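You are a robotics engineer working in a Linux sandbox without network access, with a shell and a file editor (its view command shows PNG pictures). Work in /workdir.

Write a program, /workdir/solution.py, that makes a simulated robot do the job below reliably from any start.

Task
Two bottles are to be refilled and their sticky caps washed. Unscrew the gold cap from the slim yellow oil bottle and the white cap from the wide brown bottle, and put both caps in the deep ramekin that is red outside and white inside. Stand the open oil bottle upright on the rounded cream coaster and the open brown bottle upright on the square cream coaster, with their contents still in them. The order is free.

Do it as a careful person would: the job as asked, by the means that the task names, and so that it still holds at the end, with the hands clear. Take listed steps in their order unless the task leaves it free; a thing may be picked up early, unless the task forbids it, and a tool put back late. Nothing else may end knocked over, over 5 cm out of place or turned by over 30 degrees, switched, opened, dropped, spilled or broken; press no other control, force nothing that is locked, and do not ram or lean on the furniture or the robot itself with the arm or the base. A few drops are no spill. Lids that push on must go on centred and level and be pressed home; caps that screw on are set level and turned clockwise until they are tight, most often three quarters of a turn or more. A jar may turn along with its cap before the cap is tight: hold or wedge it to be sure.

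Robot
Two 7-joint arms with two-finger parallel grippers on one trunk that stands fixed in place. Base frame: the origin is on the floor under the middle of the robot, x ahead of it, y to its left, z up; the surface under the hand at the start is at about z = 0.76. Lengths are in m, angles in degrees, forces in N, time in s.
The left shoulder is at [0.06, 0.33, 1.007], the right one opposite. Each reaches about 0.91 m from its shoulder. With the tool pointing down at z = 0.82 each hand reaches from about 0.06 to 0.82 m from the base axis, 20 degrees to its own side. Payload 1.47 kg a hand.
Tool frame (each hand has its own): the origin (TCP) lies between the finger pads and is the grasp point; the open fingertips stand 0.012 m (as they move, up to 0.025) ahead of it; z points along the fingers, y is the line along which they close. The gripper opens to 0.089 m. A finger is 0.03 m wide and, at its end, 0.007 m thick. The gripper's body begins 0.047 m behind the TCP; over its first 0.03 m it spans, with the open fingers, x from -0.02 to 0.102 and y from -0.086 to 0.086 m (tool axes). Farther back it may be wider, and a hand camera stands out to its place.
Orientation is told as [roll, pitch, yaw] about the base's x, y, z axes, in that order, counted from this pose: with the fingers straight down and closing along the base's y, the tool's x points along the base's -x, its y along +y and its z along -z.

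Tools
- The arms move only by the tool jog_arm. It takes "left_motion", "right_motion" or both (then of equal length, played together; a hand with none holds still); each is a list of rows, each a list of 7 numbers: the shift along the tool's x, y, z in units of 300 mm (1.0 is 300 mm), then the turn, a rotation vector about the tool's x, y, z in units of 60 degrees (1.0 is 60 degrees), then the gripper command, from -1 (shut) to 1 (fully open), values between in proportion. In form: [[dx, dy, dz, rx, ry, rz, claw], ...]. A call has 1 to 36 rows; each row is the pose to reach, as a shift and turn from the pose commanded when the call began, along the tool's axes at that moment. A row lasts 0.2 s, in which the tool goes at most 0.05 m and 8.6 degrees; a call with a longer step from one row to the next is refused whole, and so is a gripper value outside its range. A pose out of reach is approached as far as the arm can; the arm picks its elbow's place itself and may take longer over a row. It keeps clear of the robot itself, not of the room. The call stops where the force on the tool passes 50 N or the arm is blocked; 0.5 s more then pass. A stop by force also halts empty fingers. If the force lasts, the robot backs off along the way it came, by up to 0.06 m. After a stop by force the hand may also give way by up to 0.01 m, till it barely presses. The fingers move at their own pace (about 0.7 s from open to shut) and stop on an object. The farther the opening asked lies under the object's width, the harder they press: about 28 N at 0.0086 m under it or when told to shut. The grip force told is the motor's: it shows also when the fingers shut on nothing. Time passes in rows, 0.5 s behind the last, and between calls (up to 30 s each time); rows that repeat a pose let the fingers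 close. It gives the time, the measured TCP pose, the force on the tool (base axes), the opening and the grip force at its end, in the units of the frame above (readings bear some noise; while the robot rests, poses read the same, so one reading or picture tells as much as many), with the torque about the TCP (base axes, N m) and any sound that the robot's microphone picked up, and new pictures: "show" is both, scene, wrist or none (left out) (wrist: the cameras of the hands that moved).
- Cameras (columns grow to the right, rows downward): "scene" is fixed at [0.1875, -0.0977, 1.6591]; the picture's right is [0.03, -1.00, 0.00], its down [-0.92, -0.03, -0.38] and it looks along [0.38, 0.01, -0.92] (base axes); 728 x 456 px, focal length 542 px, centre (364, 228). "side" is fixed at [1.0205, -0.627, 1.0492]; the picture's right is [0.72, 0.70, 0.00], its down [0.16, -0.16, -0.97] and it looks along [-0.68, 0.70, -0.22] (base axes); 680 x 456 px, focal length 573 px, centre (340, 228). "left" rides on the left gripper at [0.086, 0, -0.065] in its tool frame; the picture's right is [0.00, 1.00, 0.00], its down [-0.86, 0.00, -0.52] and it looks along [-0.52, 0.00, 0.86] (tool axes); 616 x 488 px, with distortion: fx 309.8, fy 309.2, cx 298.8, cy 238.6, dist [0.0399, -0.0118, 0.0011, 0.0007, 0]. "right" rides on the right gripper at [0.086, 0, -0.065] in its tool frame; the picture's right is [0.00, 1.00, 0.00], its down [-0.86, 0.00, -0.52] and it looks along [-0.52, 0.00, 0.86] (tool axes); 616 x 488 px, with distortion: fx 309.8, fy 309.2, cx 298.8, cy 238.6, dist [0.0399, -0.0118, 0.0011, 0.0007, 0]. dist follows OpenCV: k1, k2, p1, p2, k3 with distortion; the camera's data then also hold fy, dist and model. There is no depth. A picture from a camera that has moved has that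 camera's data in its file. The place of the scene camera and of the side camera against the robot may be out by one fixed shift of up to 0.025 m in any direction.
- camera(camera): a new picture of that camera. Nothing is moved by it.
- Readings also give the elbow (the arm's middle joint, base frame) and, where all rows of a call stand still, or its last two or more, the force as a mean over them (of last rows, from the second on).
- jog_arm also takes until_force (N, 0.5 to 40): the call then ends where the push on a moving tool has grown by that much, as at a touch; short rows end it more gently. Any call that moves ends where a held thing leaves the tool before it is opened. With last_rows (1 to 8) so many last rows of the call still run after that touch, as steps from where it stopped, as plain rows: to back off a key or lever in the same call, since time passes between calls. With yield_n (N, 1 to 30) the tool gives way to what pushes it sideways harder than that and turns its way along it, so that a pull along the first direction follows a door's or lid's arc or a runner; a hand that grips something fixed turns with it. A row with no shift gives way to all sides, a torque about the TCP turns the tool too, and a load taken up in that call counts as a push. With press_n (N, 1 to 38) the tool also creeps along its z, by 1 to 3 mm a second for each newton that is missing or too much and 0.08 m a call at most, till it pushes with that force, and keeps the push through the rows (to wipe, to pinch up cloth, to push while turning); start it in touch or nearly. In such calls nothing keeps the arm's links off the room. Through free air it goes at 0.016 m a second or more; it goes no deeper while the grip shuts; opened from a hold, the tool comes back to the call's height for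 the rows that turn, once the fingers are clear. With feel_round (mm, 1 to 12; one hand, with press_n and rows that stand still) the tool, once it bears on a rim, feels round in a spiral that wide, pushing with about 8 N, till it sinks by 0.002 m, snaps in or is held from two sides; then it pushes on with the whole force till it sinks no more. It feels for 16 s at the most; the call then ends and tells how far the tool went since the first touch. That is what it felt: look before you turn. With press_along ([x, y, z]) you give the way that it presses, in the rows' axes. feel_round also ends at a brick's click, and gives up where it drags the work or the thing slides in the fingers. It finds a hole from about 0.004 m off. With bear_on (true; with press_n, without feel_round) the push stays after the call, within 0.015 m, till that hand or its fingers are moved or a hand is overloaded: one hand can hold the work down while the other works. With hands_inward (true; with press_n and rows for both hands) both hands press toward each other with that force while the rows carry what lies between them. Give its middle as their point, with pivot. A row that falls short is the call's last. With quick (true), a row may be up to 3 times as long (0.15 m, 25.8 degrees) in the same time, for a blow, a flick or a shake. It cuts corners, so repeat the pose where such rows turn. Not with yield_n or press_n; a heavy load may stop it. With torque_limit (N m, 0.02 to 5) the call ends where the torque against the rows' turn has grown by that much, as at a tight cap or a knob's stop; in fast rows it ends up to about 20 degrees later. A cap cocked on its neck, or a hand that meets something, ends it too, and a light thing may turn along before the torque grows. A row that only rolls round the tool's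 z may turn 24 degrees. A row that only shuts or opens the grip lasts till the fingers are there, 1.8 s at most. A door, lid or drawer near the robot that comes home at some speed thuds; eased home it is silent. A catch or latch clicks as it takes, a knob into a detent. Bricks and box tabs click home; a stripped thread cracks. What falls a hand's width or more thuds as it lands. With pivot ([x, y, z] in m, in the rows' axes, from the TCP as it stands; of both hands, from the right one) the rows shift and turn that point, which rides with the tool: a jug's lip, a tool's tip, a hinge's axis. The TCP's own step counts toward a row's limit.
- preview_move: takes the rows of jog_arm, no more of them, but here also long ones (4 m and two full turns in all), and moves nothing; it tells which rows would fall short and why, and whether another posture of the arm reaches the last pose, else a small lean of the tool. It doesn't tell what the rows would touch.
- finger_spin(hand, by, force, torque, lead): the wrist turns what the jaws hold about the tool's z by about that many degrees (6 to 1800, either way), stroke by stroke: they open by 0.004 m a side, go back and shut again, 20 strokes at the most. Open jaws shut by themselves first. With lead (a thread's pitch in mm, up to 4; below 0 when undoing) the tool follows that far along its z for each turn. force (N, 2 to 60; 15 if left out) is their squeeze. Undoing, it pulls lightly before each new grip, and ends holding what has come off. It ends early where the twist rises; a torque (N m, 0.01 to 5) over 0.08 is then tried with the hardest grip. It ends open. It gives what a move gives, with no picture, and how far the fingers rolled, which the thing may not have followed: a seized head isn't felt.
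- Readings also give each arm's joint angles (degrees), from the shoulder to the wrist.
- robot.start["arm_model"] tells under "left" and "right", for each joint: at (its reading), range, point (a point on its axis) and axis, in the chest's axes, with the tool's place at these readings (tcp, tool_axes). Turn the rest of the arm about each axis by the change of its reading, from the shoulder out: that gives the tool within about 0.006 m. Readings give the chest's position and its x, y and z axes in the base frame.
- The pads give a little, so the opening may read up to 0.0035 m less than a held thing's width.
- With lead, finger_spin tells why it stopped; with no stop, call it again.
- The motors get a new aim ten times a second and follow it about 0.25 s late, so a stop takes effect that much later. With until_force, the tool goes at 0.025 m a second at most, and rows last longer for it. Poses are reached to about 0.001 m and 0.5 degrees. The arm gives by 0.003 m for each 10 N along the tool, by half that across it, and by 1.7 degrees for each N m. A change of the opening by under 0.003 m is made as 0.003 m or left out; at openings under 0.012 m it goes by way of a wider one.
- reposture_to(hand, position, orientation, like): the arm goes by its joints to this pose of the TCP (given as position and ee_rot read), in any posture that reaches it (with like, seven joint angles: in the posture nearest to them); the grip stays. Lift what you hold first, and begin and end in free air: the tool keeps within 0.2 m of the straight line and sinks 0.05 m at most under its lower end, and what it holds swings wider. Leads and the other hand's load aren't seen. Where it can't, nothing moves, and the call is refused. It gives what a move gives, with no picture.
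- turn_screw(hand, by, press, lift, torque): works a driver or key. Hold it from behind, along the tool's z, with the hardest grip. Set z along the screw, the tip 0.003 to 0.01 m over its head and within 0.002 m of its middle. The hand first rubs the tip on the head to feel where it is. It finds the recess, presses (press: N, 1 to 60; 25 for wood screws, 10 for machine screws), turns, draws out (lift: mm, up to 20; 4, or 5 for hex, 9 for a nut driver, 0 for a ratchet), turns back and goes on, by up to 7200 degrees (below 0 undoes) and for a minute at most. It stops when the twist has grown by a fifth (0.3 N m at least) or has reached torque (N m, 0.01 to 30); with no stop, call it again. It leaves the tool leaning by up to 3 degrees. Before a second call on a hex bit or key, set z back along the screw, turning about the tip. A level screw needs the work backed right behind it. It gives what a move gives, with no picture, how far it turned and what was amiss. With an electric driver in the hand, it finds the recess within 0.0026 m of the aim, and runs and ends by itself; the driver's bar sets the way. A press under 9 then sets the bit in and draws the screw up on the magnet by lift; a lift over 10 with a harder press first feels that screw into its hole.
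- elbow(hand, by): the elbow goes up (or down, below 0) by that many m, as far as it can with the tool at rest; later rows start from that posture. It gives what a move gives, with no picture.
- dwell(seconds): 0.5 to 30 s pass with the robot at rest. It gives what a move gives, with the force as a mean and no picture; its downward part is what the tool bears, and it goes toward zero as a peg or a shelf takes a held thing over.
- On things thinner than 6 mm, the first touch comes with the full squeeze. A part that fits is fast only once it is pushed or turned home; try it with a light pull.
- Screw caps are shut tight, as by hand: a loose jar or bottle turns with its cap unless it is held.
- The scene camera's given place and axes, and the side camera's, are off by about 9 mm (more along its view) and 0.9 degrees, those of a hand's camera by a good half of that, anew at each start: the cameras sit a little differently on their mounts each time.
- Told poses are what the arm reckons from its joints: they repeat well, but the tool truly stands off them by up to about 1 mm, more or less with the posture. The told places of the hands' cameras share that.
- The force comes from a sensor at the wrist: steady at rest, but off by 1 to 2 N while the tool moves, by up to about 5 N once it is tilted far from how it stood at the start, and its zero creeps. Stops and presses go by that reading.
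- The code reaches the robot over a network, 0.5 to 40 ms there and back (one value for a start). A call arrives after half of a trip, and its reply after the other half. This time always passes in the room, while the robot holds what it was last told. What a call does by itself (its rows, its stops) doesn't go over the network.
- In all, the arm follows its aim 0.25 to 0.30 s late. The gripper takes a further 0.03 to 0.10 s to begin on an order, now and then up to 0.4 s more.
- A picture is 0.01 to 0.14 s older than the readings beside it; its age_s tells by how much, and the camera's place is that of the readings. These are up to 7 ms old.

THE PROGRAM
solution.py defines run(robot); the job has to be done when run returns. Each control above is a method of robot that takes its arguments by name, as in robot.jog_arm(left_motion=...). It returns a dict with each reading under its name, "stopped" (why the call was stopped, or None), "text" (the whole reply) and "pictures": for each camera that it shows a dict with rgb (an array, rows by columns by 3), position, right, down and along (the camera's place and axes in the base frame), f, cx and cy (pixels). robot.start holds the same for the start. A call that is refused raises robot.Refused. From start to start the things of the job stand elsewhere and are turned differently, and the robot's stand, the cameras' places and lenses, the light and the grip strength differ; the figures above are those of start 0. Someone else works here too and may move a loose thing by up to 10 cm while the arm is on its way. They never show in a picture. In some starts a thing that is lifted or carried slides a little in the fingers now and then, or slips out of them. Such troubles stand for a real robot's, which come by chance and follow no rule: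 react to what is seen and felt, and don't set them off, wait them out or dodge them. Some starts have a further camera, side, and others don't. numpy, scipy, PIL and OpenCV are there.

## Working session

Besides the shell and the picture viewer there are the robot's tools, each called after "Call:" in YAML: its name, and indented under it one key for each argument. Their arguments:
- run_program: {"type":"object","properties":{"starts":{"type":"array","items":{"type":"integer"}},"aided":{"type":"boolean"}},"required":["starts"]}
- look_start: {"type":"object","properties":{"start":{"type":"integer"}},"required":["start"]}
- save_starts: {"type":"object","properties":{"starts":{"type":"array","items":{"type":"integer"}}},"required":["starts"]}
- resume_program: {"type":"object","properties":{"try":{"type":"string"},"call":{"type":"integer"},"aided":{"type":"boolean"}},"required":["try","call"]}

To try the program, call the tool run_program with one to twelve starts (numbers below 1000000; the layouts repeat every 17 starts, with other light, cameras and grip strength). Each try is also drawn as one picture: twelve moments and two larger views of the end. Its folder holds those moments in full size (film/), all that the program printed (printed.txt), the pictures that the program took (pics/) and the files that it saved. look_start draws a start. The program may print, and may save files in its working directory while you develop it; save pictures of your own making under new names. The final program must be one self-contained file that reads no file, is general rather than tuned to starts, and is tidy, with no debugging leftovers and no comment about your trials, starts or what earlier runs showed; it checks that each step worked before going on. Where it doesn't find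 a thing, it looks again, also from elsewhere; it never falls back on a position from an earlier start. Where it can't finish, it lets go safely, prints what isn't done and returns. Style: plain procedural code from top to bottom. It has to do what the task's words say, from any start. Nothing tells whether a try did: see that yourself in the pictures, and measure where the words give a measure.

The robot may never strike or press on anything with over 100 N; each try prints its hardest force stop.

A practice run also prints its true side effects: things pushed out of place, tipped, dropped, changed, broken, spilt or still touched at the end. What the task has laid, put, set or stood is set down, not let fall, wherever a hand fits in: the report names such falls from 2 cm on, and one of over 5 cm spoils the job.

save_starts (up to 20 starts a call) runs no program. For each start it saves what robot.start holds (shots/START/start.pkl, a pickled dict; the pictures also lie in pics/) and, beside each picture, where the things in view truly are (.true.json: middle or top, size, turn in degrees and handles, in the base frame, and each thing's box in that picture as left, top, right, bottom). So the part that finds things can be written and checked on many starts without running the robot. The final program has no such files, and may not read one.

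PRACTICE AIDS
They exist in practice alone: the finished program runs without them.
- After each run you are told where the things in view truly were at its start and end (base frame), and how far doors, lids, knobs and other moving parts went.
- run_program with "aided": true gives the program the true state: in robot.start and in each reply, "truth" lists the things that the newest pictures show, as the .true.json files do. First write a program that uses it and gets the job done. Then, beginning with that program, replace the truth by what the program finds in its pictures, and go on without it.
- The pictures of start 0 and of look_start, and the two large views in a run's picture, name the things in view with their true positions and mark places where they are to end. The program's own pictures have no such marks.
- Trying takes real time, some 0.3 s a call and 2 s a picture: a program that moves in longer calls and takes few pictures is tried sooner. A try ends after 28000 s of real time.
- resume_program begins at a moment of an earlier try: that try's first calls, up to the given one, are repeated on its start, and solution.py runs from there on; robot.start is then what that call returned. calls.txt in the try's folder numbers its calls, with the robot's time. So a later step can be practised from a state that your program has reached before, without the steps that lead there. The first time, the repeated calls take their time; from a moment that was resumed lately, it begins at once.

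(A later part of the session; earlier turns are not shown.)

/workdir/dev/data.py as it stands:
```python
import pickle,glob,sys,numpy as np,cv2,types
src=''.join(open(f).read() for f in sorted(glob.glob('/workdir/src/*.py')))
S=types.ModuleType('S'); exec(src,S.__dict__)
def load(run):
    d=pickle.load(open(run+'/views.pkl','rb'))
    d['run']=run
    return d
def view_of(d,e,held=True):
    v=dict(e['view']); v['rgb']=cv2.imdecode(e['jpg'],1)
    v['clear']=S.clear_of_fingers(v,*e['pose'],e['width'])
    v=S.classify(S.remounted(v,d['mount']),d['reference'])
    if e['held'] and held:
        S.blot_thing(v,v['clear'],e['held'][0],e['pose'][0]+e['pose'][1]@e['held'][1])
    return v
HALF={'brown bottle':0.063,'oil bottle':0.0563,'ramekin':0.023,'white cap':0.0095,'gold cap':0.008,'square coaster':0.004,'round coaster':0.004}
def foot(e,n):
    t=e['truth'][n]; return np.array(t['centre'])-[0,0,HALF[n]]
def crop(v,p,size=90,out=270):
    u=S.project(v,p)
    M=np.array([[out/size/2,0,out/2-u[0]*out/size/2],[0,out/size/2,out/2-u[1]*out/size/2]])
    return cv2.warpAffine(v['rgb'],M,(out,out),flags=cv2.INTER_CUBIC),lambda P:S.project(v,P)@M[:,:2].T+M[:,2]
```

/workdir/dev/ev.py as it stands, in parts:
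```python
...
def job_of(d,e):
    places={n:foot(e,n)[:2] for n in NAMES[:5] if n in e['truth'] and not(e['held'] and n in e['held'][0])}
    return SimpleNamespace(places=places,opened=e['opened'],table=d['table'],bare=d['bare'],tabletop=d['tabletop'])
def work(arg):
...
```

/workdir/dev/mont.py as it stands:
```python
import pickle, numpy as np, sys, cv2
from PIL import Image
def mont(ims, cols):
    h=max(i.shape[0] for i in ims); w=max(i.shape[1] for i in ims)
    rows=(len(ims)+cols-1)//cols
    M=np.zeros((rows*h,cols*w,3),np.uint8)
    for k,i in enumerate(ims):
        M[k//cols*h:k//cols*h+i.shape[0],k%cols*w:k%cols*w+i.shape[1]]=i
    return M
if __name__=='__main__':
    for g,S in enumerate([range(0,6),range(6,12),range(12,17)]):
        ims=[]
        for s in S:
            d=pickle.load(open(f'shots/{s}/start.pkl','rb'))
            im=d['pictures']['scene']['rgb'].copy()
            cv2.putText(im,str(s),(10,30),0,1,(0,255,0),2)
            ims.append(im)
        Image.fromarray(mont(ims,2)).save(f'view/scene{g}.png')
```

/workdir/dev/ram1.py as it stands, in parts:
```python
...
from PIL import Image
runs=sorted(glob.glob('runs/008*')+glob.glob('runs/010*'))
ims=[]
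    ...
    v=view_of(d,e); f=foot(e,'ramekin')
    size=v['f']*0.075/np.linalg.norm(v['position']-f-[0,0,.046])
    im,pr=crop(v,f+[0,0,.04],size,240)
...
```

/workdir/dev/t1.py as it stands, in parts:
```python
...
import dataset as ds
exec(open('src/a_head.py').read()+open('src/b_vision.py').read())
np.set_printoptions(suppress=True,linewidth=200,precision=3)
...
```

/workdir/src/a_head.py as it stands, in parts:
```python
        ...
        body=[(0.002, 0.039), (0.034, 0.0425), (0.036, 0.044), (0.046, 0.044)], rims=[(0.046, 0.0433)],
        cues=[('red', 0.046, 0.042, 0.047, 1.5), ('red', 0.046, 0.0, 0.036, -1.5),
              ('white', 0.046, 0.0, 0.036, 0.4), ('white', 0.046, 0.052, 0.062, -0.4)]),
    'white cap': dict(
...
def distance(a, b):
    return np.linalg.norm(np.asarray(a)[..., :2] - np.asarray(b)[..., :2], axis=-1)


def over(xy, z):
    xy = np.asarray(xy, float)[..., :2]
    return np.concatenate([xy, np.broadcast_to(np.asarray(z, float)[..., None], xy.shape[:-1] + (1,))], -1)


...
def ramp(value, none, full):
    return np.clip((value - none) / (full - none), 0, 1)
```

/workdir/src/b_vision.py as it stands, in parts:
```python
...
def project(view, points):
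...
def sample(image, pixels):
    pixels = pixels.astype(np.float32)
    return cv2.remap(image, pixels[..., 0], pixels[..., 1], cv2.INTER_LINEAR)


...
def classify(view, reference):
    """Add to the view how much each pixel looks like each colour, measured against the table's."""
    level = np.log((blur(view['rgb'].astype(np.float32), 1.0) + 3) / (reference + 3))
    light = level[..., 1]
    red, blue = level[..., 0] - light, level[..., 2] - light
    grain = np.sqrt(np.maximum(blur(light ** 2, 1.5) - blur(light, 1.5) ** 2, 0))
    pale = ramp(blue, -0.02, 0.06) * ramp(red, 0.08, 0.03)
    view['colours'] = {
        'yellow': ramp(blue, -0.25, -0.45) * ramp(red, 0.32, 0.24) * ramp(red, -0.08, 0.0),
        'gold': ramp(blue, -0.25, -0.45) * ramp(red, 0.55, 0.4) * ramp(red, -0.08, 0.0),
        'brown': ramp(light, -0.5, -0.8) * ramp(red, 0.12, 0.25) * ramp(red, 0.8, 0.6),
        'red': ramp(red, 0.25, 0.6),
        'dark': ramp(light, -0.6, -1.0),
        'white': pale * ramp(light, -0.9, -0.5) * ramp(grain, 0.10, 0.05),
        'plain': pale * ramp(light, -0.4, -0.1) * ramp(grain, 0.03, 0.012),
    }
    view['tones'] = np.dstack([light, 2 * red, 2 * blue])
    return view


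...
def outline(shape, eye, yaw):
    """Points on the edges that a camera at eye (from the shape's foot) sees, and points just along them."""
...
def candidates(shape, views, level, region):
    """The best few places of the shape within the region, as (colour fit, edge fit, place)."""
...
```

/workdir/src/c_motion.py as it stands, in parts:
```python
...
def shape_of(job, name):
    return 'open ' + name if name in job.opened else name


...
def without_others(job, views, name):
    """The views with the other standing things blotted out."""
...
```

View /workdir/view/a.png

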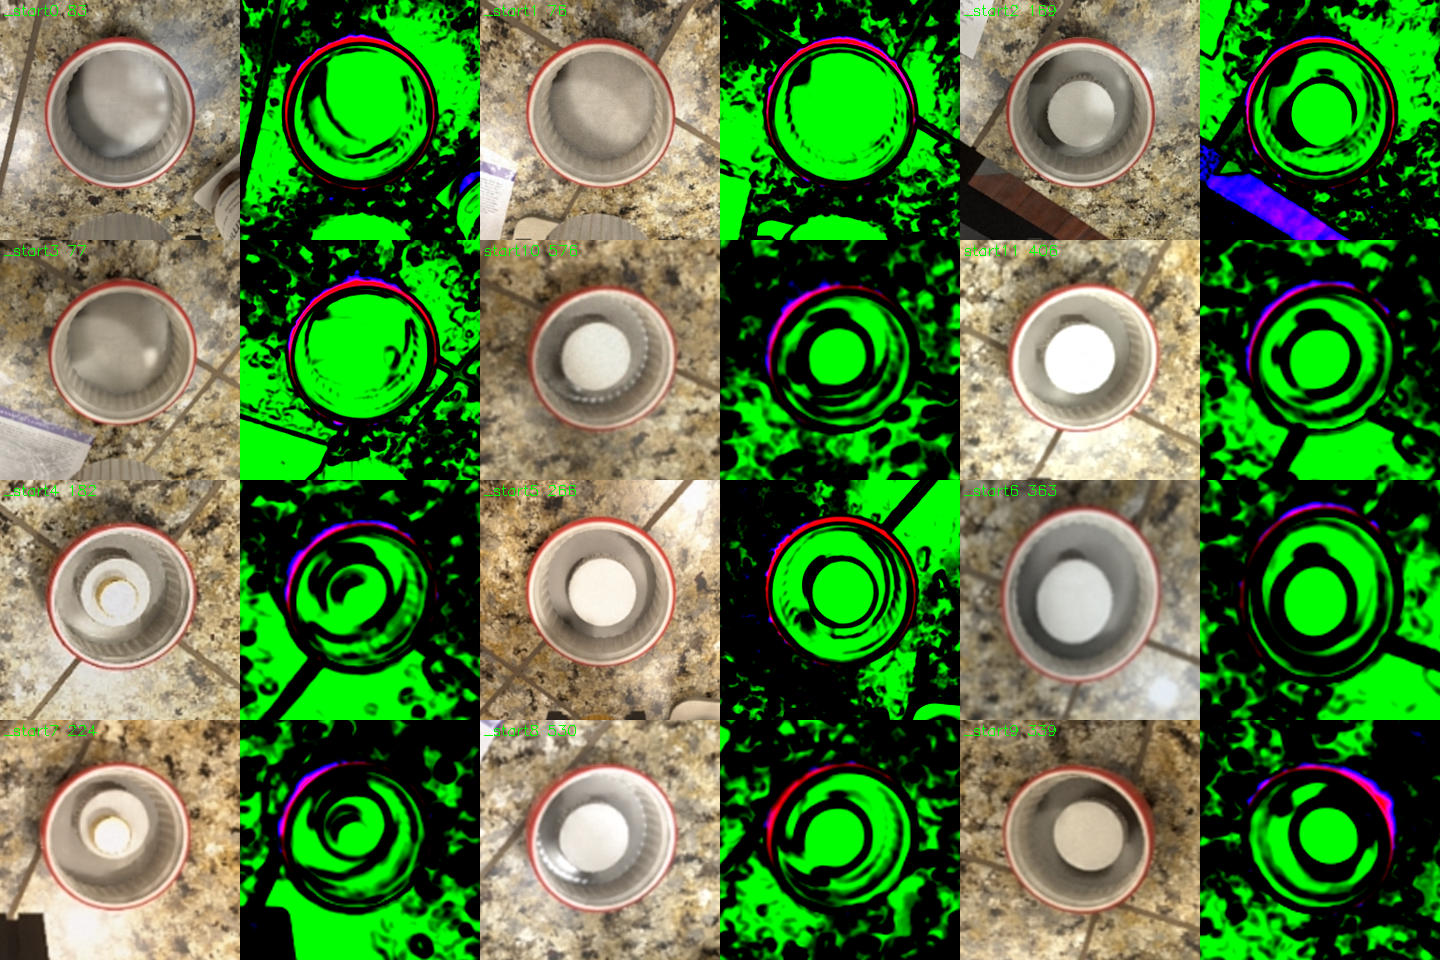

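```bash
cd /workdir && cat > dev/ram2.py <<'E'
import sys; sys.path.insert(0,'dev')
from data import *
from mont import mont
from PIL import Image
runs=sorted(glob.glob('runs/008*')+glob.glob('runs/010*'))
ims=[]
for r in runs:
    d=load(r)
    c=[]
    for e in d['views']:
        if 'ramekin' not in e['truth']: continue
        f=foot(e,'ramekin')
        if np.linalg.norm(f[:2]-e['pose'][0][:2])<0.1 and e['pose'][0][2]>0.9: c.append(e)
    e=c[len(c)//2]
    v=view_of(d,e); f=foot(e,'ramekin')
    t=v['tones']; red=t[...,1]/2; blue=t[...,2]/2
    px=S.project(v,S.over(S.PLAN,d['table'])); m=d['bare']&(S.sample(v['clear'],px)>.5)
    a,b=S.sample(red,px)[m],S.sample(blue,px)[m]
    print(r,'slope',np.polyfit(b,a,1).round(2),'sd',a.std().round(3),(a+.4*b).std().round(3),np.percentile(a+.4*b,[50,99,99.9]).round(3),d['reference'])
    rosy=red+0.4*blue
    size=v['f']*0.11/np.linalg.norm(v['position']-f-[0,0,.046])
    im,pr=crop(v,f+[0,0,.04],size,240)
    g=np.repeat((S.ramp(rosy,0.0,0.2)*255).astype(np.uint8)[...,None],3,2)
    im2,_=crop(dict(v,rgb=g),f+[0,0,.04],size,240)
    cv2.putText(im,r[-7:]+' %d'%e['n'],(3,15),0,.5,(0,255,0),1)
    ims+= [im,im2]
Image.fromarray(mont(ims,6)).save('view/a.png')
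E
python3 dev/ram2.py
```

```text
runs/008_start0 slope [-0.82  0.07] sd 0.148 0.119 [0.017 0.416 0.805] [144. 131. 103.]
runs/008_start1 slope [-0.34  0.01] sd 0.073 0.063 [0.004 0.302 0.763] [193. 171. 130.]
runs/008_start2 slope [-0.49  0.02] sd 0.106 0.093 [-0.001  0.442  0.793] [162. 147. 112.]
runs/008_start3 slope [-0.43  0.04] sd 0.13 0.104 [0.011 0.374 0.736] [162. 144. 106.]
runs/010_start10 slope [-0.39  0.02] sd 0.095 0.08 [0.01  0.415 0.494] [150. 132.  97.]
runs/010_start11 slope [-0.36  0.02] sd 0.078 0.061 [0.011 0.367 0.453] [204. 189. 144.]
runs/010_start4 slope [-0.34  0.01] sd 0.079 0.062 [0.002 0.332 0.49 ] [172. 153. 115.]
runs/010_start5 slope [-0.32  0.01] sd 0.075 0.061 [-0.004  0.331  0.568] [163. 139. 105.]
runs/010_start6 slope [-0.4   0.02] sd 0.094 0.077 [0.006 0.393 0.477] [143. 133. 105.]
runs/010_start7 slope [-0.64  0.03] sd 0.105 0.081 [0.007 0.346 0.523] [184. 156. 114.]
runs/010_start8 slope [-0.31  0.01] sd 0.084 0.072 [-0.001  0.418  0.502] [174. 157. 126.]
runs/010_start9 slope [-0.38  0.03] sd 0.096 0.081 [0.01  0.408 0.592] [165. 143. 101.]
```

View /workdir/view/a.png

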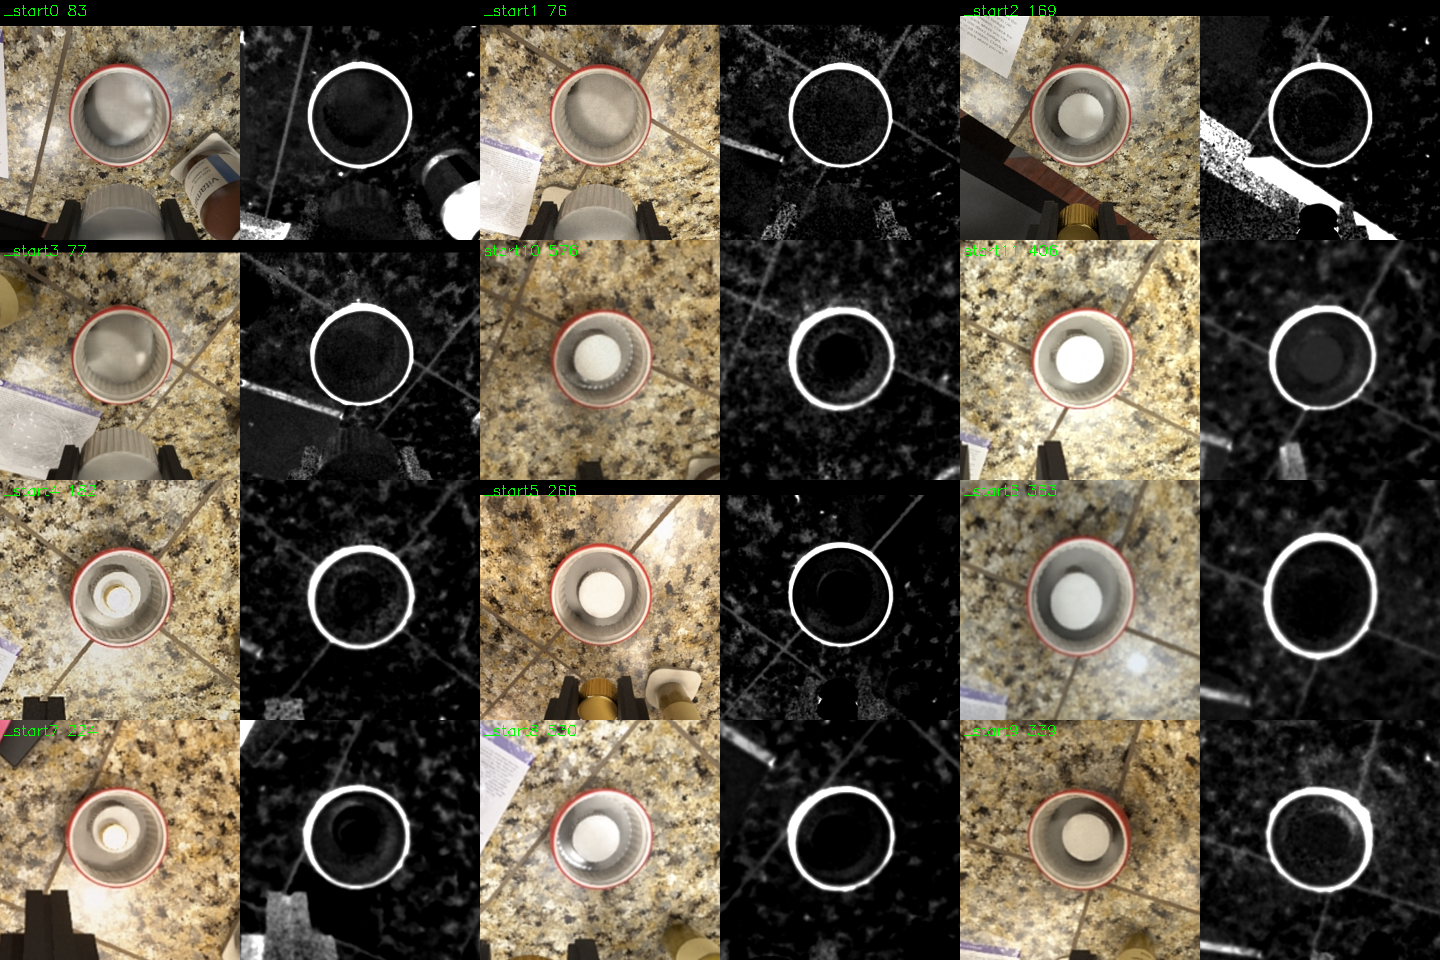

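```bash
cd /workdir && python3 - <<'E'
import re
p='src/a_head.py'; s=open(p).read()
s=s.replace("""        cues=[('red', 0.046, 0.042, 0.047, 1.5), ('red', 0.046, 0.0, 0.036, -1.5),
              ('white', 0.046, 0.0, 0.036, 0.4), ('white', 0.046, 0.052, 0.062, -0.4)]),""","""        cues=[('red', 0.046, 0.0425, 0.0455, 1.2), ('red', 0.046, 0.024, 0.036, -1.2), ('red', 0.046, 0.056, 0.066, -0.4)]),""")
open(p,'w').write(s)
p='src/b_vision.py'; s=open(p).read()
s=s.replace("'red': ramp(red, 0.25, 0.6),","'red': ramp(red + 0.4 * blue, 0.06, 0.16),")
open(p,'w').write(s)
E
cp dev/ev.pkl dev/ev_all.pkl; time python3 dev/ev.py 008,010 ramekin && python3 dev/evs.py
```

```text
ramekin 302 col [0.21 0.71 1.02 1.1 ] edge [0.21 0.3  0.32 0.35] sum [0.66 1.44 1.71 1.78] err [1.2  2.4  3.22 5.78] miss 5 [('_start5', 120), ('_start5', 205), ('_start5', 229), ('_start5', 301), ('_start8', 96)]
    low: [('_start5', 322, 0.24, 0.21), ('_start8', 156, 0.21, 0.32), ('start10', 83, 0.43, 0.25), ('_start4', 84, 0.43, 0.25), ('_start7', 78, 0.37, 0.28)]
    bad: [('_start9', 432, 1.12, 0.33, 6), ('_start7', 206, 1.15, 0.36, 5), ('_start8', 82, 1.15, 0.33, 4), ('_start7', 224, 1.08, 0.37, 4)]
    false 1233 [('start11', 384, 0.62, 0.21), ('start11', 460, 0.6, 0.22), ('_start5', 12, 0.53, 0.25), ('_start5', 34, 0.24, 0.36), ('_start4', 36, 0.47, 0.24)]
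real	2m37.045s
user	4m58.605s
sys	0m6.230s
```

```bash
cd /workdir && cat > dev/show.py <<'E'
"""show.py shape run:n ... -> view/a.png with candidates' outlines (green) and truth (blue cross)"""
import sys; sys.path.insert(0,'dev')
from data import *
from ev import job_of
from mont import mont
from PIL import Image
name=sys.argv[1]; ims=[]; D={}
for a in sys.argv[2:]:
    r,n=a.split(':'); r=glob.glob('runs/'+r.replace('_','*start') if '_' in r else 'runs/010_start'+r)[0]
    d=D.get(r) or D.setdefault(r,load(r)); e=[e for e in d['views'] if e['n']==int(n)][0]
    v=view_of(d,e); job=job_of(d,e); f=foot(e,name); shape=S.shape_of(job,name)
    level=d['table']+0.008*(f[2]>0.765 and 'cap' not in name)
    views=[v]
    if 'cap' in name or 'coaster' in name: views=S.without_others(job,views,name)
    C=S.candidates(shape,views,level,d['tabletop']&(S.distance(S.PLAN,f)<0.14))
    im=(v['rgb']*(0.55+0.45*views[0]['clear'][...,None])).astype(np.uint8)
    for k,c in enumerate(C[:3]):
        ft=S.over(c[2],level)
        for q in S.project(v,ft+S.outline(shape,v['position']-ft,0)[0])[::2]: cv2.circle(im,tuple(int(round(a)) for a in q),1,(0,255,0) if k==0 else (255,0,255),-1)
        cv2.putText(im,'%.2f %.2f e%.0f'%(c[0],c[1],1000*S.distance(c[2],f)),(5,45+22*k),0,.7,(0,255,0),2)
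    cv2.drawMarker(im,tuple(int(x) for x in S.project(v,f)),(0,0,255),0,14,2)
    cv2.putText(im,a,(5,22),0,.7,(0,255,0),2)
    ims.append(cv2.resize(im,None,fx=.62,fy=.62,interpolation=cv2.INTER_AREA) if len(sys.argv)>8 else im)
Image.fromarray(mont(ims,4 if len(ims)>6 else 3 if len(ims)>4 else 2)).save('view/a.png')
E
python3 dev/show.py ramekin 5:120 5:205 8:96 5:322 8:156 10:83 4:84 7:78 9:432 7:206 8:82 5:34
```

```text
(no output)
```

View /workdir/view/a.png

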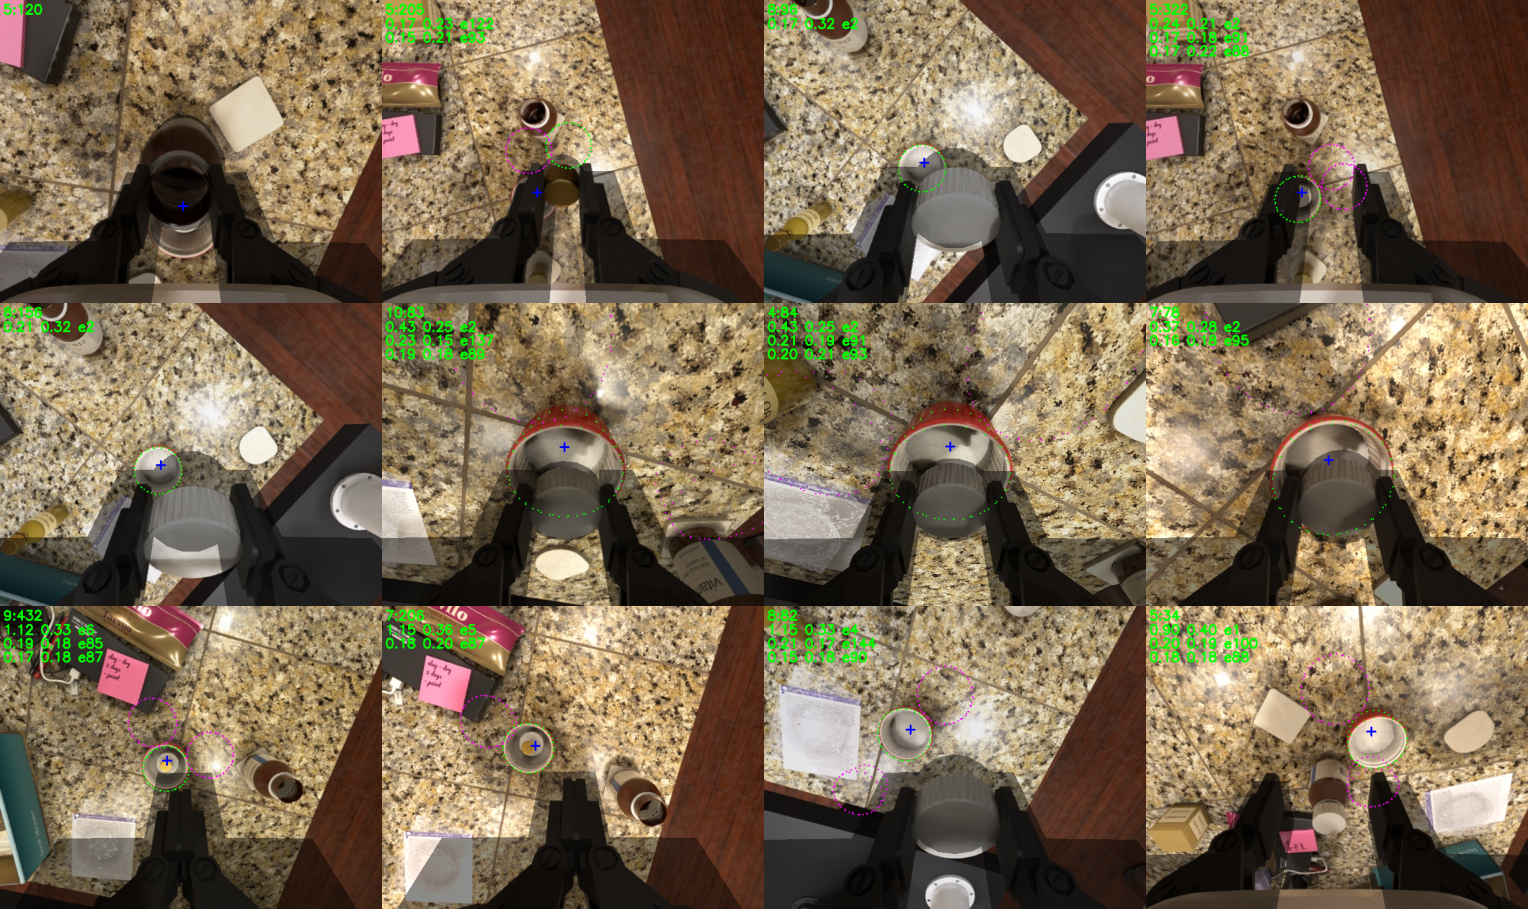

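```bash
cd /workdir && grep -c MOVED runs/0{05,06,07,08,09,10}*/log.txt 2>/dev/null | tr '\n' ' '; echo; grep -h MOVED runs/010*/log.txt runs/008*/log.txt | cut -c1-150; grep -n -B16 -A12 'MOVED round' runs/010_start11/log.txt | cut -c1-190
```

```text
runs/006_start0/log.txt:0 runs/008_start0/log.txt:0 runs/008_start1/log.txt:0 runs/008_start2/log.txt:0 runs/008_start3/log.txt:0 runs/010_start10/log.txt:1 runs/010_start11/log.txt:11 runs/010_start4/log.txt:1 runs/010_start5/log.txt:1 runs/010_start6/log.txt:28 runs/010_start7/log.txt:1 runs/010_start8/log.txt:3 runs/010_start9/log.txt:1 
      MOVED white cap [0.606, -0.164, 0.787] -> [0.606, -0.164, 0.777] tilt 0
      MOVED white cap [0.685, -0.102, 0.787] -> [0.685, -0.103, 0.777] tilt 0
      MOVED gold cap [0.473, -0.133, 0.78] -> [0.479, -0.138, 0.768] tilt 0
      MOVED round coaster [0.416, -0.185, 0.764] -> [0.406, -0.213, 0.764] tilt 0
      MOVED gold cap [0.467, -0.127, 0.795] -> [0.51, -0.169, 0.768] tilt 180
      MOVED gold cap [0.51, -0.167, 0.928] -> [0.661, -0.111, 0.932] tilt 180
      MOVED gold cap [0.661, -0.111, 0.932] -> [0.661, -0.11, 0.901] tilt 180
      MOVED gold cap [0.661, -0.11, 0.901] -> [0.675, -0.105, 0.982] tilt 165
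      MOVED gold cap [0.675, -0.105, 0.983] -> [0.651, -0.038, 1.034] tilt 165
      MOVED gold cap [0.65, -0.038, 1.033] -> [0.7, -0.171, 1.032] tilt 165
      MOVED gold cap [0.7, -0.171, 1.032] -> [0.497, -0.174, 0.981] tilt 165
      MOVED gold cap [0.498, -0.174, 0.981] -> [0.51, -0.171, 0.768] tilt 180
      MOVED white cap [0.619, -0.006, 0.786] -> [0.619, -0.007, 0.777] tilt 0
      MOVED white cap [0.614, -0.226, 0.787] -> [0.614, -0.226, 0.777] tilt 0
      MOVED gold cap [0.409, -0.166, 0.791] -> [0.425, -0.201, 0.772] tilt 90
      MOVED white cap [0.575, -0.101, 0.786] -> [0.575, -0.1, 0.777] tilt 0
      MOVED gold cap [0.574, -0.108, 0.987] -> [0.544, -0.043, 1.041] tilt 91
      MOVED gold cap [0.544, -0.043, 1.041] -> [0.601, -0.172, 1.039] tilt 91
      MOVED gold cap [0.601, -0.172, 1.039] -> [0.444, -0.3, 1.056] tilt 90
      MOVED gold cap [0.444, -0.3, 1.056] -> [0.677, -0.303, 1.06] tilt 90
      MOVED gold cap [0.677, -0.303, 1.06] -> [0.715, -0.078, 1.056] tilt 90
      MOVED gold cap [0.715, -0.078, 1.056] -> [0.588, 0.092, 1.059] tilt 90
      MOVED gold cap [0.588, 0.092, 1.059] -> [0.397, 0.032, 1.055] tilt 90
      MOVED gold cap [0.397, 0.032, 1.055] -> [0.54, -0.096, 1.104] tilt 90
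      MOVED gold cap [0.54, -0.096, 1.104] -> [0.431, -0.183, 1.058] tilt 89
      MOVED gold cap [0.431, -0.183, 1.058] -> [0.559, -0.101, 0.933] tilt 90
      MOVED gold cap [0.559, -0.101, 0.933] -> [0.558, -0.103, 0.903] tilt 90
      MOVED gold cap [0.558, -0.103, 0.903] -> [0.573, -0.107, 0.987] tilt 90
      MOVED gold cap [0.573, -0.107, 0.987] -> [0.543, -0.042, 1.036] tilt 90
      MOVED gold cap [0.543, -0.042, 1.036] -> [0.601, -0.173, 1.037] tilt 90
      MOVED gold cap [0.601, -0.173, 1.037] -> [0.443, -0.3, 1.057] tilt 90
      MOVED gold cap [0.443, -0.3, 1.057] -> [0.675, -0.304, 1.06] tilt 90
      MOVED gold cap [0.675, -0.304, 1.06] -> [0.714, -0.076, 1.055] tilt 90
      MOVED gold cap [0.714, -0.076, 1.056] -> [0.591, 0.092, 1.058] tilt 90
      MOVED gold cap [0.591, 0.092, 1.058] -> [0.397, 0.033, 1.056] tilt 90
      MOVED gold cap [0.397, 0.033, 1.056] -> [0.54, -0.097, 1.103] tilt 90
      MOVED gold cap [0.54, -0.097, 1.103] -> [0.429, -0.182, 1.058] tilt 90
      MOVED gold cap [0.429, -0.182, 1.058] -> [0.573, -0.106, 0.982] tilt 90
      MOVED gold cap [0.573, -0.106, 0.982] -> [0.545, -0.042, 1.033] tilt 90
      MOVED gold cap [0.545, -0.042, 1.033] -> [0.601, -0.173, 1.033] tilt 90
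      MOVED gold cap [0.601, -0.173, 1.033] -> [0.562, -0.113, 0.982] tilt 90
      MOVED gold cap [0.562, -0.113, 0.982] -> [0.559, -0.111, 0.799] tilt 90
      MOVED white cap [0.779, -0.107, 0.793] -> [0.782, -0.105, 0.777] tilt 0
      MOVED white cap [0.41, -0.189, 0.795] -> [0.428, -0.213, 0.769] tilt 0
      MOVED white cap [0.445, -0.11, 0.787] -> [0.444, -0.109, 0.777] tilt 0
      MOVED gold cap [0.413, -0.173, 0.804] -> [0.445, -0.208, 0.768] tilt 180
      MOVED white cap [0.664, -0.056, 0.798] -> [0.665, -0.057, 0.778] tilt 0
713-    cand gold cap 
714-    find gold cap 1 False [0.4801, -0.1403] 
715-  #351 t=578.1 jog_arm right [0.4906, -0.2116, 1.0501] [-0.4, 15.1, -164.9] w 0.0352 0.0 F [0.8, 0.5, -0.2] Tz -0.01 q [-86, 44, 122, 123, -45, 73, 34]   
716-  #352 camera right
717-    cand gold cap 0.68 0.34 [ 0.479 -0.138]
718-    find gold cap 1 True [0.4789, -0.1379] err [-0.1  0.1]
719-< locate [0.4789, -0.1379]
720-> pick_up gold cap
721-> roomiest_roll gold cap [0.4789, -0.1379, 0.7904] 0 0.052
722-< roomiest_roll 60
723-  #353 t=581.2 jog_arm right [0.4793, -0.1366, 0.95] [-0.2, 0.1, -95.3] w 0.052 0.1 F [0.5, 0.3, -0.1] Tz 0.0 q [-55, 49, 100, 116, -49, 80, -23]   
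724-  #354 t=582.5 jog_arm right [0.4789, -0.1369, 0.8549] [-0.2, 0.1, -95.5] w 0.052 0.1 F [0.8, 0.2, 0.0] Tz -0.01 q [-51, 53, 88, 123, -58, 70, -19]   
725-  #355 camera right
726-    cand gold cap 0.89 0.37 [ 0.479 -0.137]
727-    find gold cap 1 True [0.4794, -0.137] err [0.4 1. ]
728-  #356 t=586.0 jog_arm right [0.4796, -0.136, 0.7901] [-0.2, 0.1, -95.5] w 0.052 0.1 F [0.8, 0.3, 0.0] Tz 0.0 q [-47, 56, 79, 124, -66, 63, -16] {'until_force': 4}  
729:      MOVED round coaster [0.416, -0.185, 0.764] -> [0.406, -0.213, 0.764] tilt 0
730-      TRUTH round coaster [0.416, -0.185, 0.764] -> [0.406, -0.213, 0.764] tilt 0
731-  #357 t=587.6 jog_arm right [0.4801, -0.1355, 0.79] [-0.1, 0.1, -95.5] w 0.0232 27.6 F [0.7, 0.3, 0.1] Tz -0.01 q [-47, 56, 79, 124, -65, 63, -16]   
732-< pick_up True
733-> put_in_ramekin
734-> roomiest_roll ramekin [0.6869, -0.102, 0.8104] 0 0.024
735-< roomiest_roll 0
736-  #358 t=589.9 jog_arm right [0.4784, -0.1375, 0.9512] [0.1, 0.2, -95.5] w 0.0232 28.5 F [1.0, 0.0, 0.0] Tz -0.01 q [-55, 49, 100, 116, -49, 80, -23]   
737-      TRUTH gold cap [0.48, -0.137, 0.769] -> [0.478, -0.139, 0.93] tilt 0
738-  #359 t=592.3 jog_arm right [0.6574, -0.1122, 0.9512] [0.1, 0.2, -160.0] w 0.0232 28.2 F [0.8, 0.4, -0.1] Tz -0.01 q [-16, 51, 65, 69, -45, 84, 22]   
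739-      TRUTH gold cap [0.478, -0.139, 0.93] -> [0.656, -0.113, 0.93] tilt 0
740-  #360 t=593.2 jog_arm right [0.6578, -0.1124, 0.9212] [0.1, 0.2, -159.9] w 0.0232 28.1 F [0.7, 0.2, 0.1] Tz -0.01 q [-18, 53, 65, 72, -48, 81, 23]   
741-      TRUTH gold cap [0.656, -0.113, 0.93] -> [0.656, -0.113, 0.9] tilt 0
```

```bash
cd /workdir && python3 dev/brief.py 010_start11 | grep -v MOVED | cut -c1-900; grep -n 'round coaster\|^> \(move_bottle\|set_\|bottle_to\|left_und\)\|oil bottle' runs/010_start11/log.txt | sed -n '/^7[4-9][0-9]/,$p' | grep -v cand | cut -c1-140 | head -70
```

```text
== runs/010_start11 move_b#18 no:squar#30 steady#36 unscre#42 put_in#79 no:ramek#84 
 no:ramek#94 no:ramek#96 move_b#104 steady#116 no:ramek#120 ERR:oil#120(0.,-4.) unscre#122 put_in#160 no:ramek#163 no:ramek#165 no:ramek#167 no:ramek#172 no:ramek#174 no:ramek#176 no:ramek#178 no:ramek#195 no:ramek#197 no:ramek#199 no:ramek#204 no:ramek#206 no:ramek#208 no:ramek#210 no:ramek#227 no:ramek#229 no:ramek#231 no:ramek#233 let_go#247 set_as#247 
 no:squar#268 no:ramek#272 no:ramek#274 no:ramek#276 no:ramek#296 no:ramek#298 no:ramek#300 [lies_in_ramekin False#320] [left_undone (the oil bottle is not on the round coaster, the gold cap is not i#320] no:ramek#322 no:ramek#324 no:ramek#326 [lies_in_ramekin False#346] no:gold#348 no:gold#350 PICKCAP#352 [roomiest_roll 60#352] 
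 put_in#357 no:ramek#361 no:ramek#363 no:ramek#365 no:ramek#370 no:ramek#372 no:ramek#374 no:ramek#376 no:ramek#393 no:ramek#395 no:ramek#397 no:ramek#402 no:ramek#404 no:ramek#406 no:ramek#408 no:ramek#425 no:ramek#427 no:ramek#429 no:ramek#431 let_go#445 set_as#445 
 no:squar#466 no:ramek#470 no:ramek#472 no:ramek#474 no:ramek#494 no:ramek#496 no:ramek#498 [lies_in_ramekin False#518] [left_undone (the oil bottle is not on the round coaster, the gold cap is not i#518] [lies_in_ramekin False#526] no:gold#528 no:gold#530 PICKCAP#532 [roomiest_roll 30#532] put_in#537 
 
 
 
 
 [lies_in_ramekin False#548] 
 ERR:gold#550(-73.6,-21.3) PICKCAP#550 [roomiest_roll 120#550] 
 no:gold#553 no:gold#556 no:gold#558 [roomiest_roll 30#560] ERR:gold#563(4.,2.7) put_in#565 no:ramek#569 no:ramek#571 no:ramek#573 no:ramek#575 no:ramek#592 no:ramek#594 no:ramek#596 no:ramek#598 no:ramek#615 no:ramek#617 no:ramek#619 no:ramek#621 no:ramek#638 no:ramek#640 no:ramek#642 no:ramek#644 no:ramek#661 no:ramek#663 no:ramek#665 let_go#667 set_as#667 no:squar#688 no:ramek#692 no:ramek#694 no:ramek#702 no:ramek#704 no:ramek#706 [lies_in_ramekin False#726] [left_undone (the oil bottle is not on the round coaster, the gold cap is not i#726]
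```

```bash
cd /workdir && L(){ awk -v a=$2 -v b=$3 '/^  #/{n=substr($1,2)+0} n>=a&&n<=b' runs/$1*/log.txt | grep -v cand | sed -e 's/ q \[[^]]*\]//' -e 's/jog_arm //' -e 's/ Tz [^ ]*//' | cut -c1-170; }; declare -f L > dev/L.sh; L 010_start11 532 543; echo; grep -n 'MOVED' runs/010_start8/log.txt; python3 dev/brief.py 010_start8 010_start6 | sed 's/ no:ramek#[0-9]*//g' | grep -v 'MOVED gold' | grep -v '^ *$' | cut -c1-600
```

```text
  #532 camera right
    find gold cap 1 True [0.5118, -0.171] err [ 1.8 -2. ]
< locate [0.5118, -0.171]
> pick_up gold cap
> roomiest_roll gold cap [0.5118, -0.171, 0.7904] 0 0.052
< roomiest_roll 30
  #533 t=849.0 right [0.5116, -0.172, 0.95] [0.0, -0.5, -130.5] w 0.0516 0.1 F [0.5, 0.8, -0.5]   
  #534 t=850.3 right [0.512, -0.1724, 0.855] [0.0, -0.4, -130.6] w 0.0516 0.0 F [0.6, 0.2, -0.1]   
  #535 camera right
    find gold cap 1 True [0.5093, -0.1696] err [-0.7 -0.6]
  #536 t=853.9 right [0.5096, -0.1717, 0.79] [0.0, -0.3, -130.6] w 0.0516 0.1 F [0.4, 0.3, -0.1] {'until_force': 4}  
  #537 t=855.5 right [0.5097, -0.1718, 0.7901] [0.0, -0.3, -130.6] w 0.0236 28.5 F [0.4, 0.2, -0.1]   
< pick_up True
> put_in_ramekin
> roomiest_roll ramekin [0.6869, -0.1015, 0.8104] 0 0.024
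< roomiest_roll 0
  #538 t=857.7 right [0.5092, -0.1692, 0.9502] [0.0, -0.4, -130.7] w 0.0236 2.1 F [0.7, 0.3, -0.1]   
      TRUTH gold cap [0.511, -0.17, 0.768] -> [0.51, -0.167, 0.928] tilt 180
  #539 t=859.3 right [0.6586, -0.1121, 0.9512] [-0.1, 0.2, -160.2] w 0.0228 28.2 F [0.2, 0.0, 0.2]   
      MOVED gold cap [0.51, -0.167, 0.928] -> [0.661, -0.111, 0.932] tilt 180
      TRUTH gold cap [0.51, -0.167, 0.928] -> [0.661, -0.111, 0.932] tilt 180
  #540 t=860.2 right [0.6584, -0.1113, 0.9208] [-0.1, 0.3, -160.1] w 0.0228 27.5 F [0.7, 0.1, -0.1]   
      MOVED gold cap [0.661, -0.111, 0.932] -> [0.661, -0.11, 0.901] tilt 180
      TRUTH gold cap [0.661, -0.111, 0.932] -> [0.661, -0.11, 0.901] tilt 180
< put_in_ramekin None
> lies_in_ramekin gold cap
> locate ramekin
  #541 t=861.4 right [0.6681, -0.1082, 1.0006] [0.1, 15.0, -160.2] w 0.0228 27.7 F [0.8, 0.1, -0.2]   
      MOVED gold cap [0.661, -0.11, 0.901] -> [0.675, -0.105, 0.982] tilt 165
      TRUTH gold cap [0.661, -0.11, 0.901] -> [0.675, -0.105, 0.982] tilt 165
  #542 camera right
    find ramekin 1 True [0.6872, -0.1012] err [ 1.2 -0.2]
< locate [0.6872, -0.1012]
  #543 t=862.9 right [0.6683, -0.1078, 1.0015] [0.0, 15.0, -160.2] w 0.0228 27.7 F [0.9, 0.4, -0.2]   

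361:      MOVED white cap [0.41, -0.189, 0.795] -> [0.428, -0.213, 0.769] tilt 0
679:      MOVED white cap [0.445, -0.11, 0.787] -> [0.444, -0.109, 0.777] tilt 0
1127:      MOVED gold cap [0.413, -0.173, 0.804] -> [0.445, -0.208, 0.768] tilt 180
== runs/010_start8 move_b#18 steady#30 unscre#36 put_in#73 let_go#156 set_as#156 
   #162 MOVED white cap [0.41, -0.189, 0.795] -> [0.428, -0.213, 0.769] tilt 0
 move_b#165 steady#177 unscre#183 let_go#219 set_as#222 [lies_in_ramekin False#255] [left_undone (the brown bottle is not on the square coaster, the white cap is n#255] [lies_in_ramekin False#283] [left_undone (the oil bottle is not on the round coaster, the gold cap is not i#283] [lies_in_ramekin False#309] ERR:white#311(-108.3,-46.2) PICKCAP#311 no:white#314 [roomiest_roll 30#317] put_in#322 
   #331 MOVED white cap [0.445, -0.11, 0.787] -> [0.444, -0.109, 0.777] tilt 0
 move_b#362 no:squar#374 [lies_in_ramekin False#405] no:gold#407 no:gold#409 no:gold#411 PICKCAP#425 [roomiest_roll 30#425] put_in#430 let_go#546 set_as#546 
 no:squar#567 [lies_in_ramekin False#619] [left_undone (the oil bottle is not on the round coaster, the gold cap is not i#619] [lies_in_ramekin False#645] no:gold#647 no:gold#649 PICKCAP#651 [roomiest_roll 30#651] [pick_up False#656] [lies_in_ramekin False#682] PICKCAP#684 [roomiest_roll 30#684] [pick_up False#689] [lies_in_ramekin False#715] PICKCAP#717 [roomiest_roll 30#717] put_in#722 let_go#838 set_as#838 no:squar#859 [lies_in_ramekin False#911] [left_undone (the oil bottle is not on the round coaster, the gold cap is not i#911]
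== runs/010_start6 move_b#18 steady#31 unscre#37 put_in#74 [roomiest_roll -30#74] [roomiest_roll -30#79] [roomiest_roll -30#83] [roomiest_roll -30#87] [roomiest_roll -30#91] let_go#95 set_as#95 move_b#104 steady#116 unscre#122 put_in#159 [roomiest_roll -30#159] [roomiest_roll -30#182] [roomiest_roll -30#205] [roomiest_roll -30#228] [roomiest_roll -30#251] let_go#274 set_as#274 
 [lies_in_ramekin False#305] [left_undone (the brown bottle is not on the square coaster, the white cap is n#305] [lies_in_ramekin False#317] [left_undone (the oil bottle is not on the round coaster, the gold cap is not i#317] [lies_in_ramekin False#325] PICKCAP#327 [roomiest_roll 30#327] put_in#331 [roomiest_roll -30#331] 
   #340 MOVED white cap [0.575, -0.101, 0.786] -> [0.575, -0.1, 0.777] tilt 0
 move_b#371 no:squar#383 [lies_in_ramekin False#414] no:gold#416 no:gold#418 PICKCAP#420 [roomiest_roll 30#420] put_in#425 [roomiest_roll -30#425] ERR:ramek#449(-1.,-3.6) [roomiest_roll -30#449] 
 [roomiest_roll -30#472] 
 [lies_in_ramekin False#500] 
 ERR:gold#502(-77.9,-29.9) PICKCAP#502 
 no:gold#505 no:gold#507 no:gold#509 no:gold#511 no:gold#525 no:gold#525 no:gold#525 no:gold#525 no:gold#525 no:gold#525 no:gold#525 no:gold#525 let_go#525 no:squar#540 [left_undone (the oil bottle is not on the round coaster)#588] move_b#614 no:round#626 no:squar#645 no:round#645
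```

```bash
cd /workdir && cat > dev/weak.py <<'E'
import sys,glob,re
for pre in sys.argv[1:]:
  for d in sorted(glob.glob('runs/%s*'%pre)):
    prev={}; n=0; out=[]
    for l in open(d+'/log.txt'):
        m=re.match(r'  #(\d+) t=(\S+) (\w+) (left|right) \[(.*?)\] .*? w (\S+) (\S+) F',l)
        if not m: continue
        k,t,c,h,p,w,f=m.groups(); w=float(w); f=float(f)
        if h in prev:
            pw,pf=prev[h]
            if pf>15 and pw>0.01:
                n+=1
                if f<15 and w<pw+0.0018: out.append('#%s %s %s w %.4f->%.4f f %.1f->%.1f z=%s'%(k,c,h,pw,w,pf,f,p.split(',')[2]))
                elif f>=15 and abs(w-pw)>0.001: out.append('#%s %s %s W %.4f->%.4f'%(k,c,h,pw,w))
        prev[h]=w,f
    print(d,n,out)
E
python3 dev/weak.py 008 010
```

```text
runs/008_start0 79 ['#57 jog_arm right w 0.0444->0.0444 f 27.1->6.7 z= 0.9117']
runs/008_start1 80 []
runs/008_start2 75 []
runs/008_start3 82 []
runs/010_start10 323 ['#193 jog_arm right W 0.0231->0.0000', '#342 jog_arm right W 0.0227->0.0000']
runs/010_start11 237 ['#144 jog_arm right w 0.0236->0.0236 f 27.8->1.1 z= 0.8972', '#538 jog_arm right w 0.0236->0.0236 f 28.5->2.1 z= 0.9502']
runs/010_start4 78 ['#194 jog_arm right W 0.0188->0.0176']
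runs/010_start5 146 []
runs/010_start6 203 ['#426 jog_arm right W 0.0273->0.0255', '#453 jog_arm right W 0.0255->0.0161']
runs/010_start7 77 []
runs/010_start8 260 []
runs/010_start9 153 []
```

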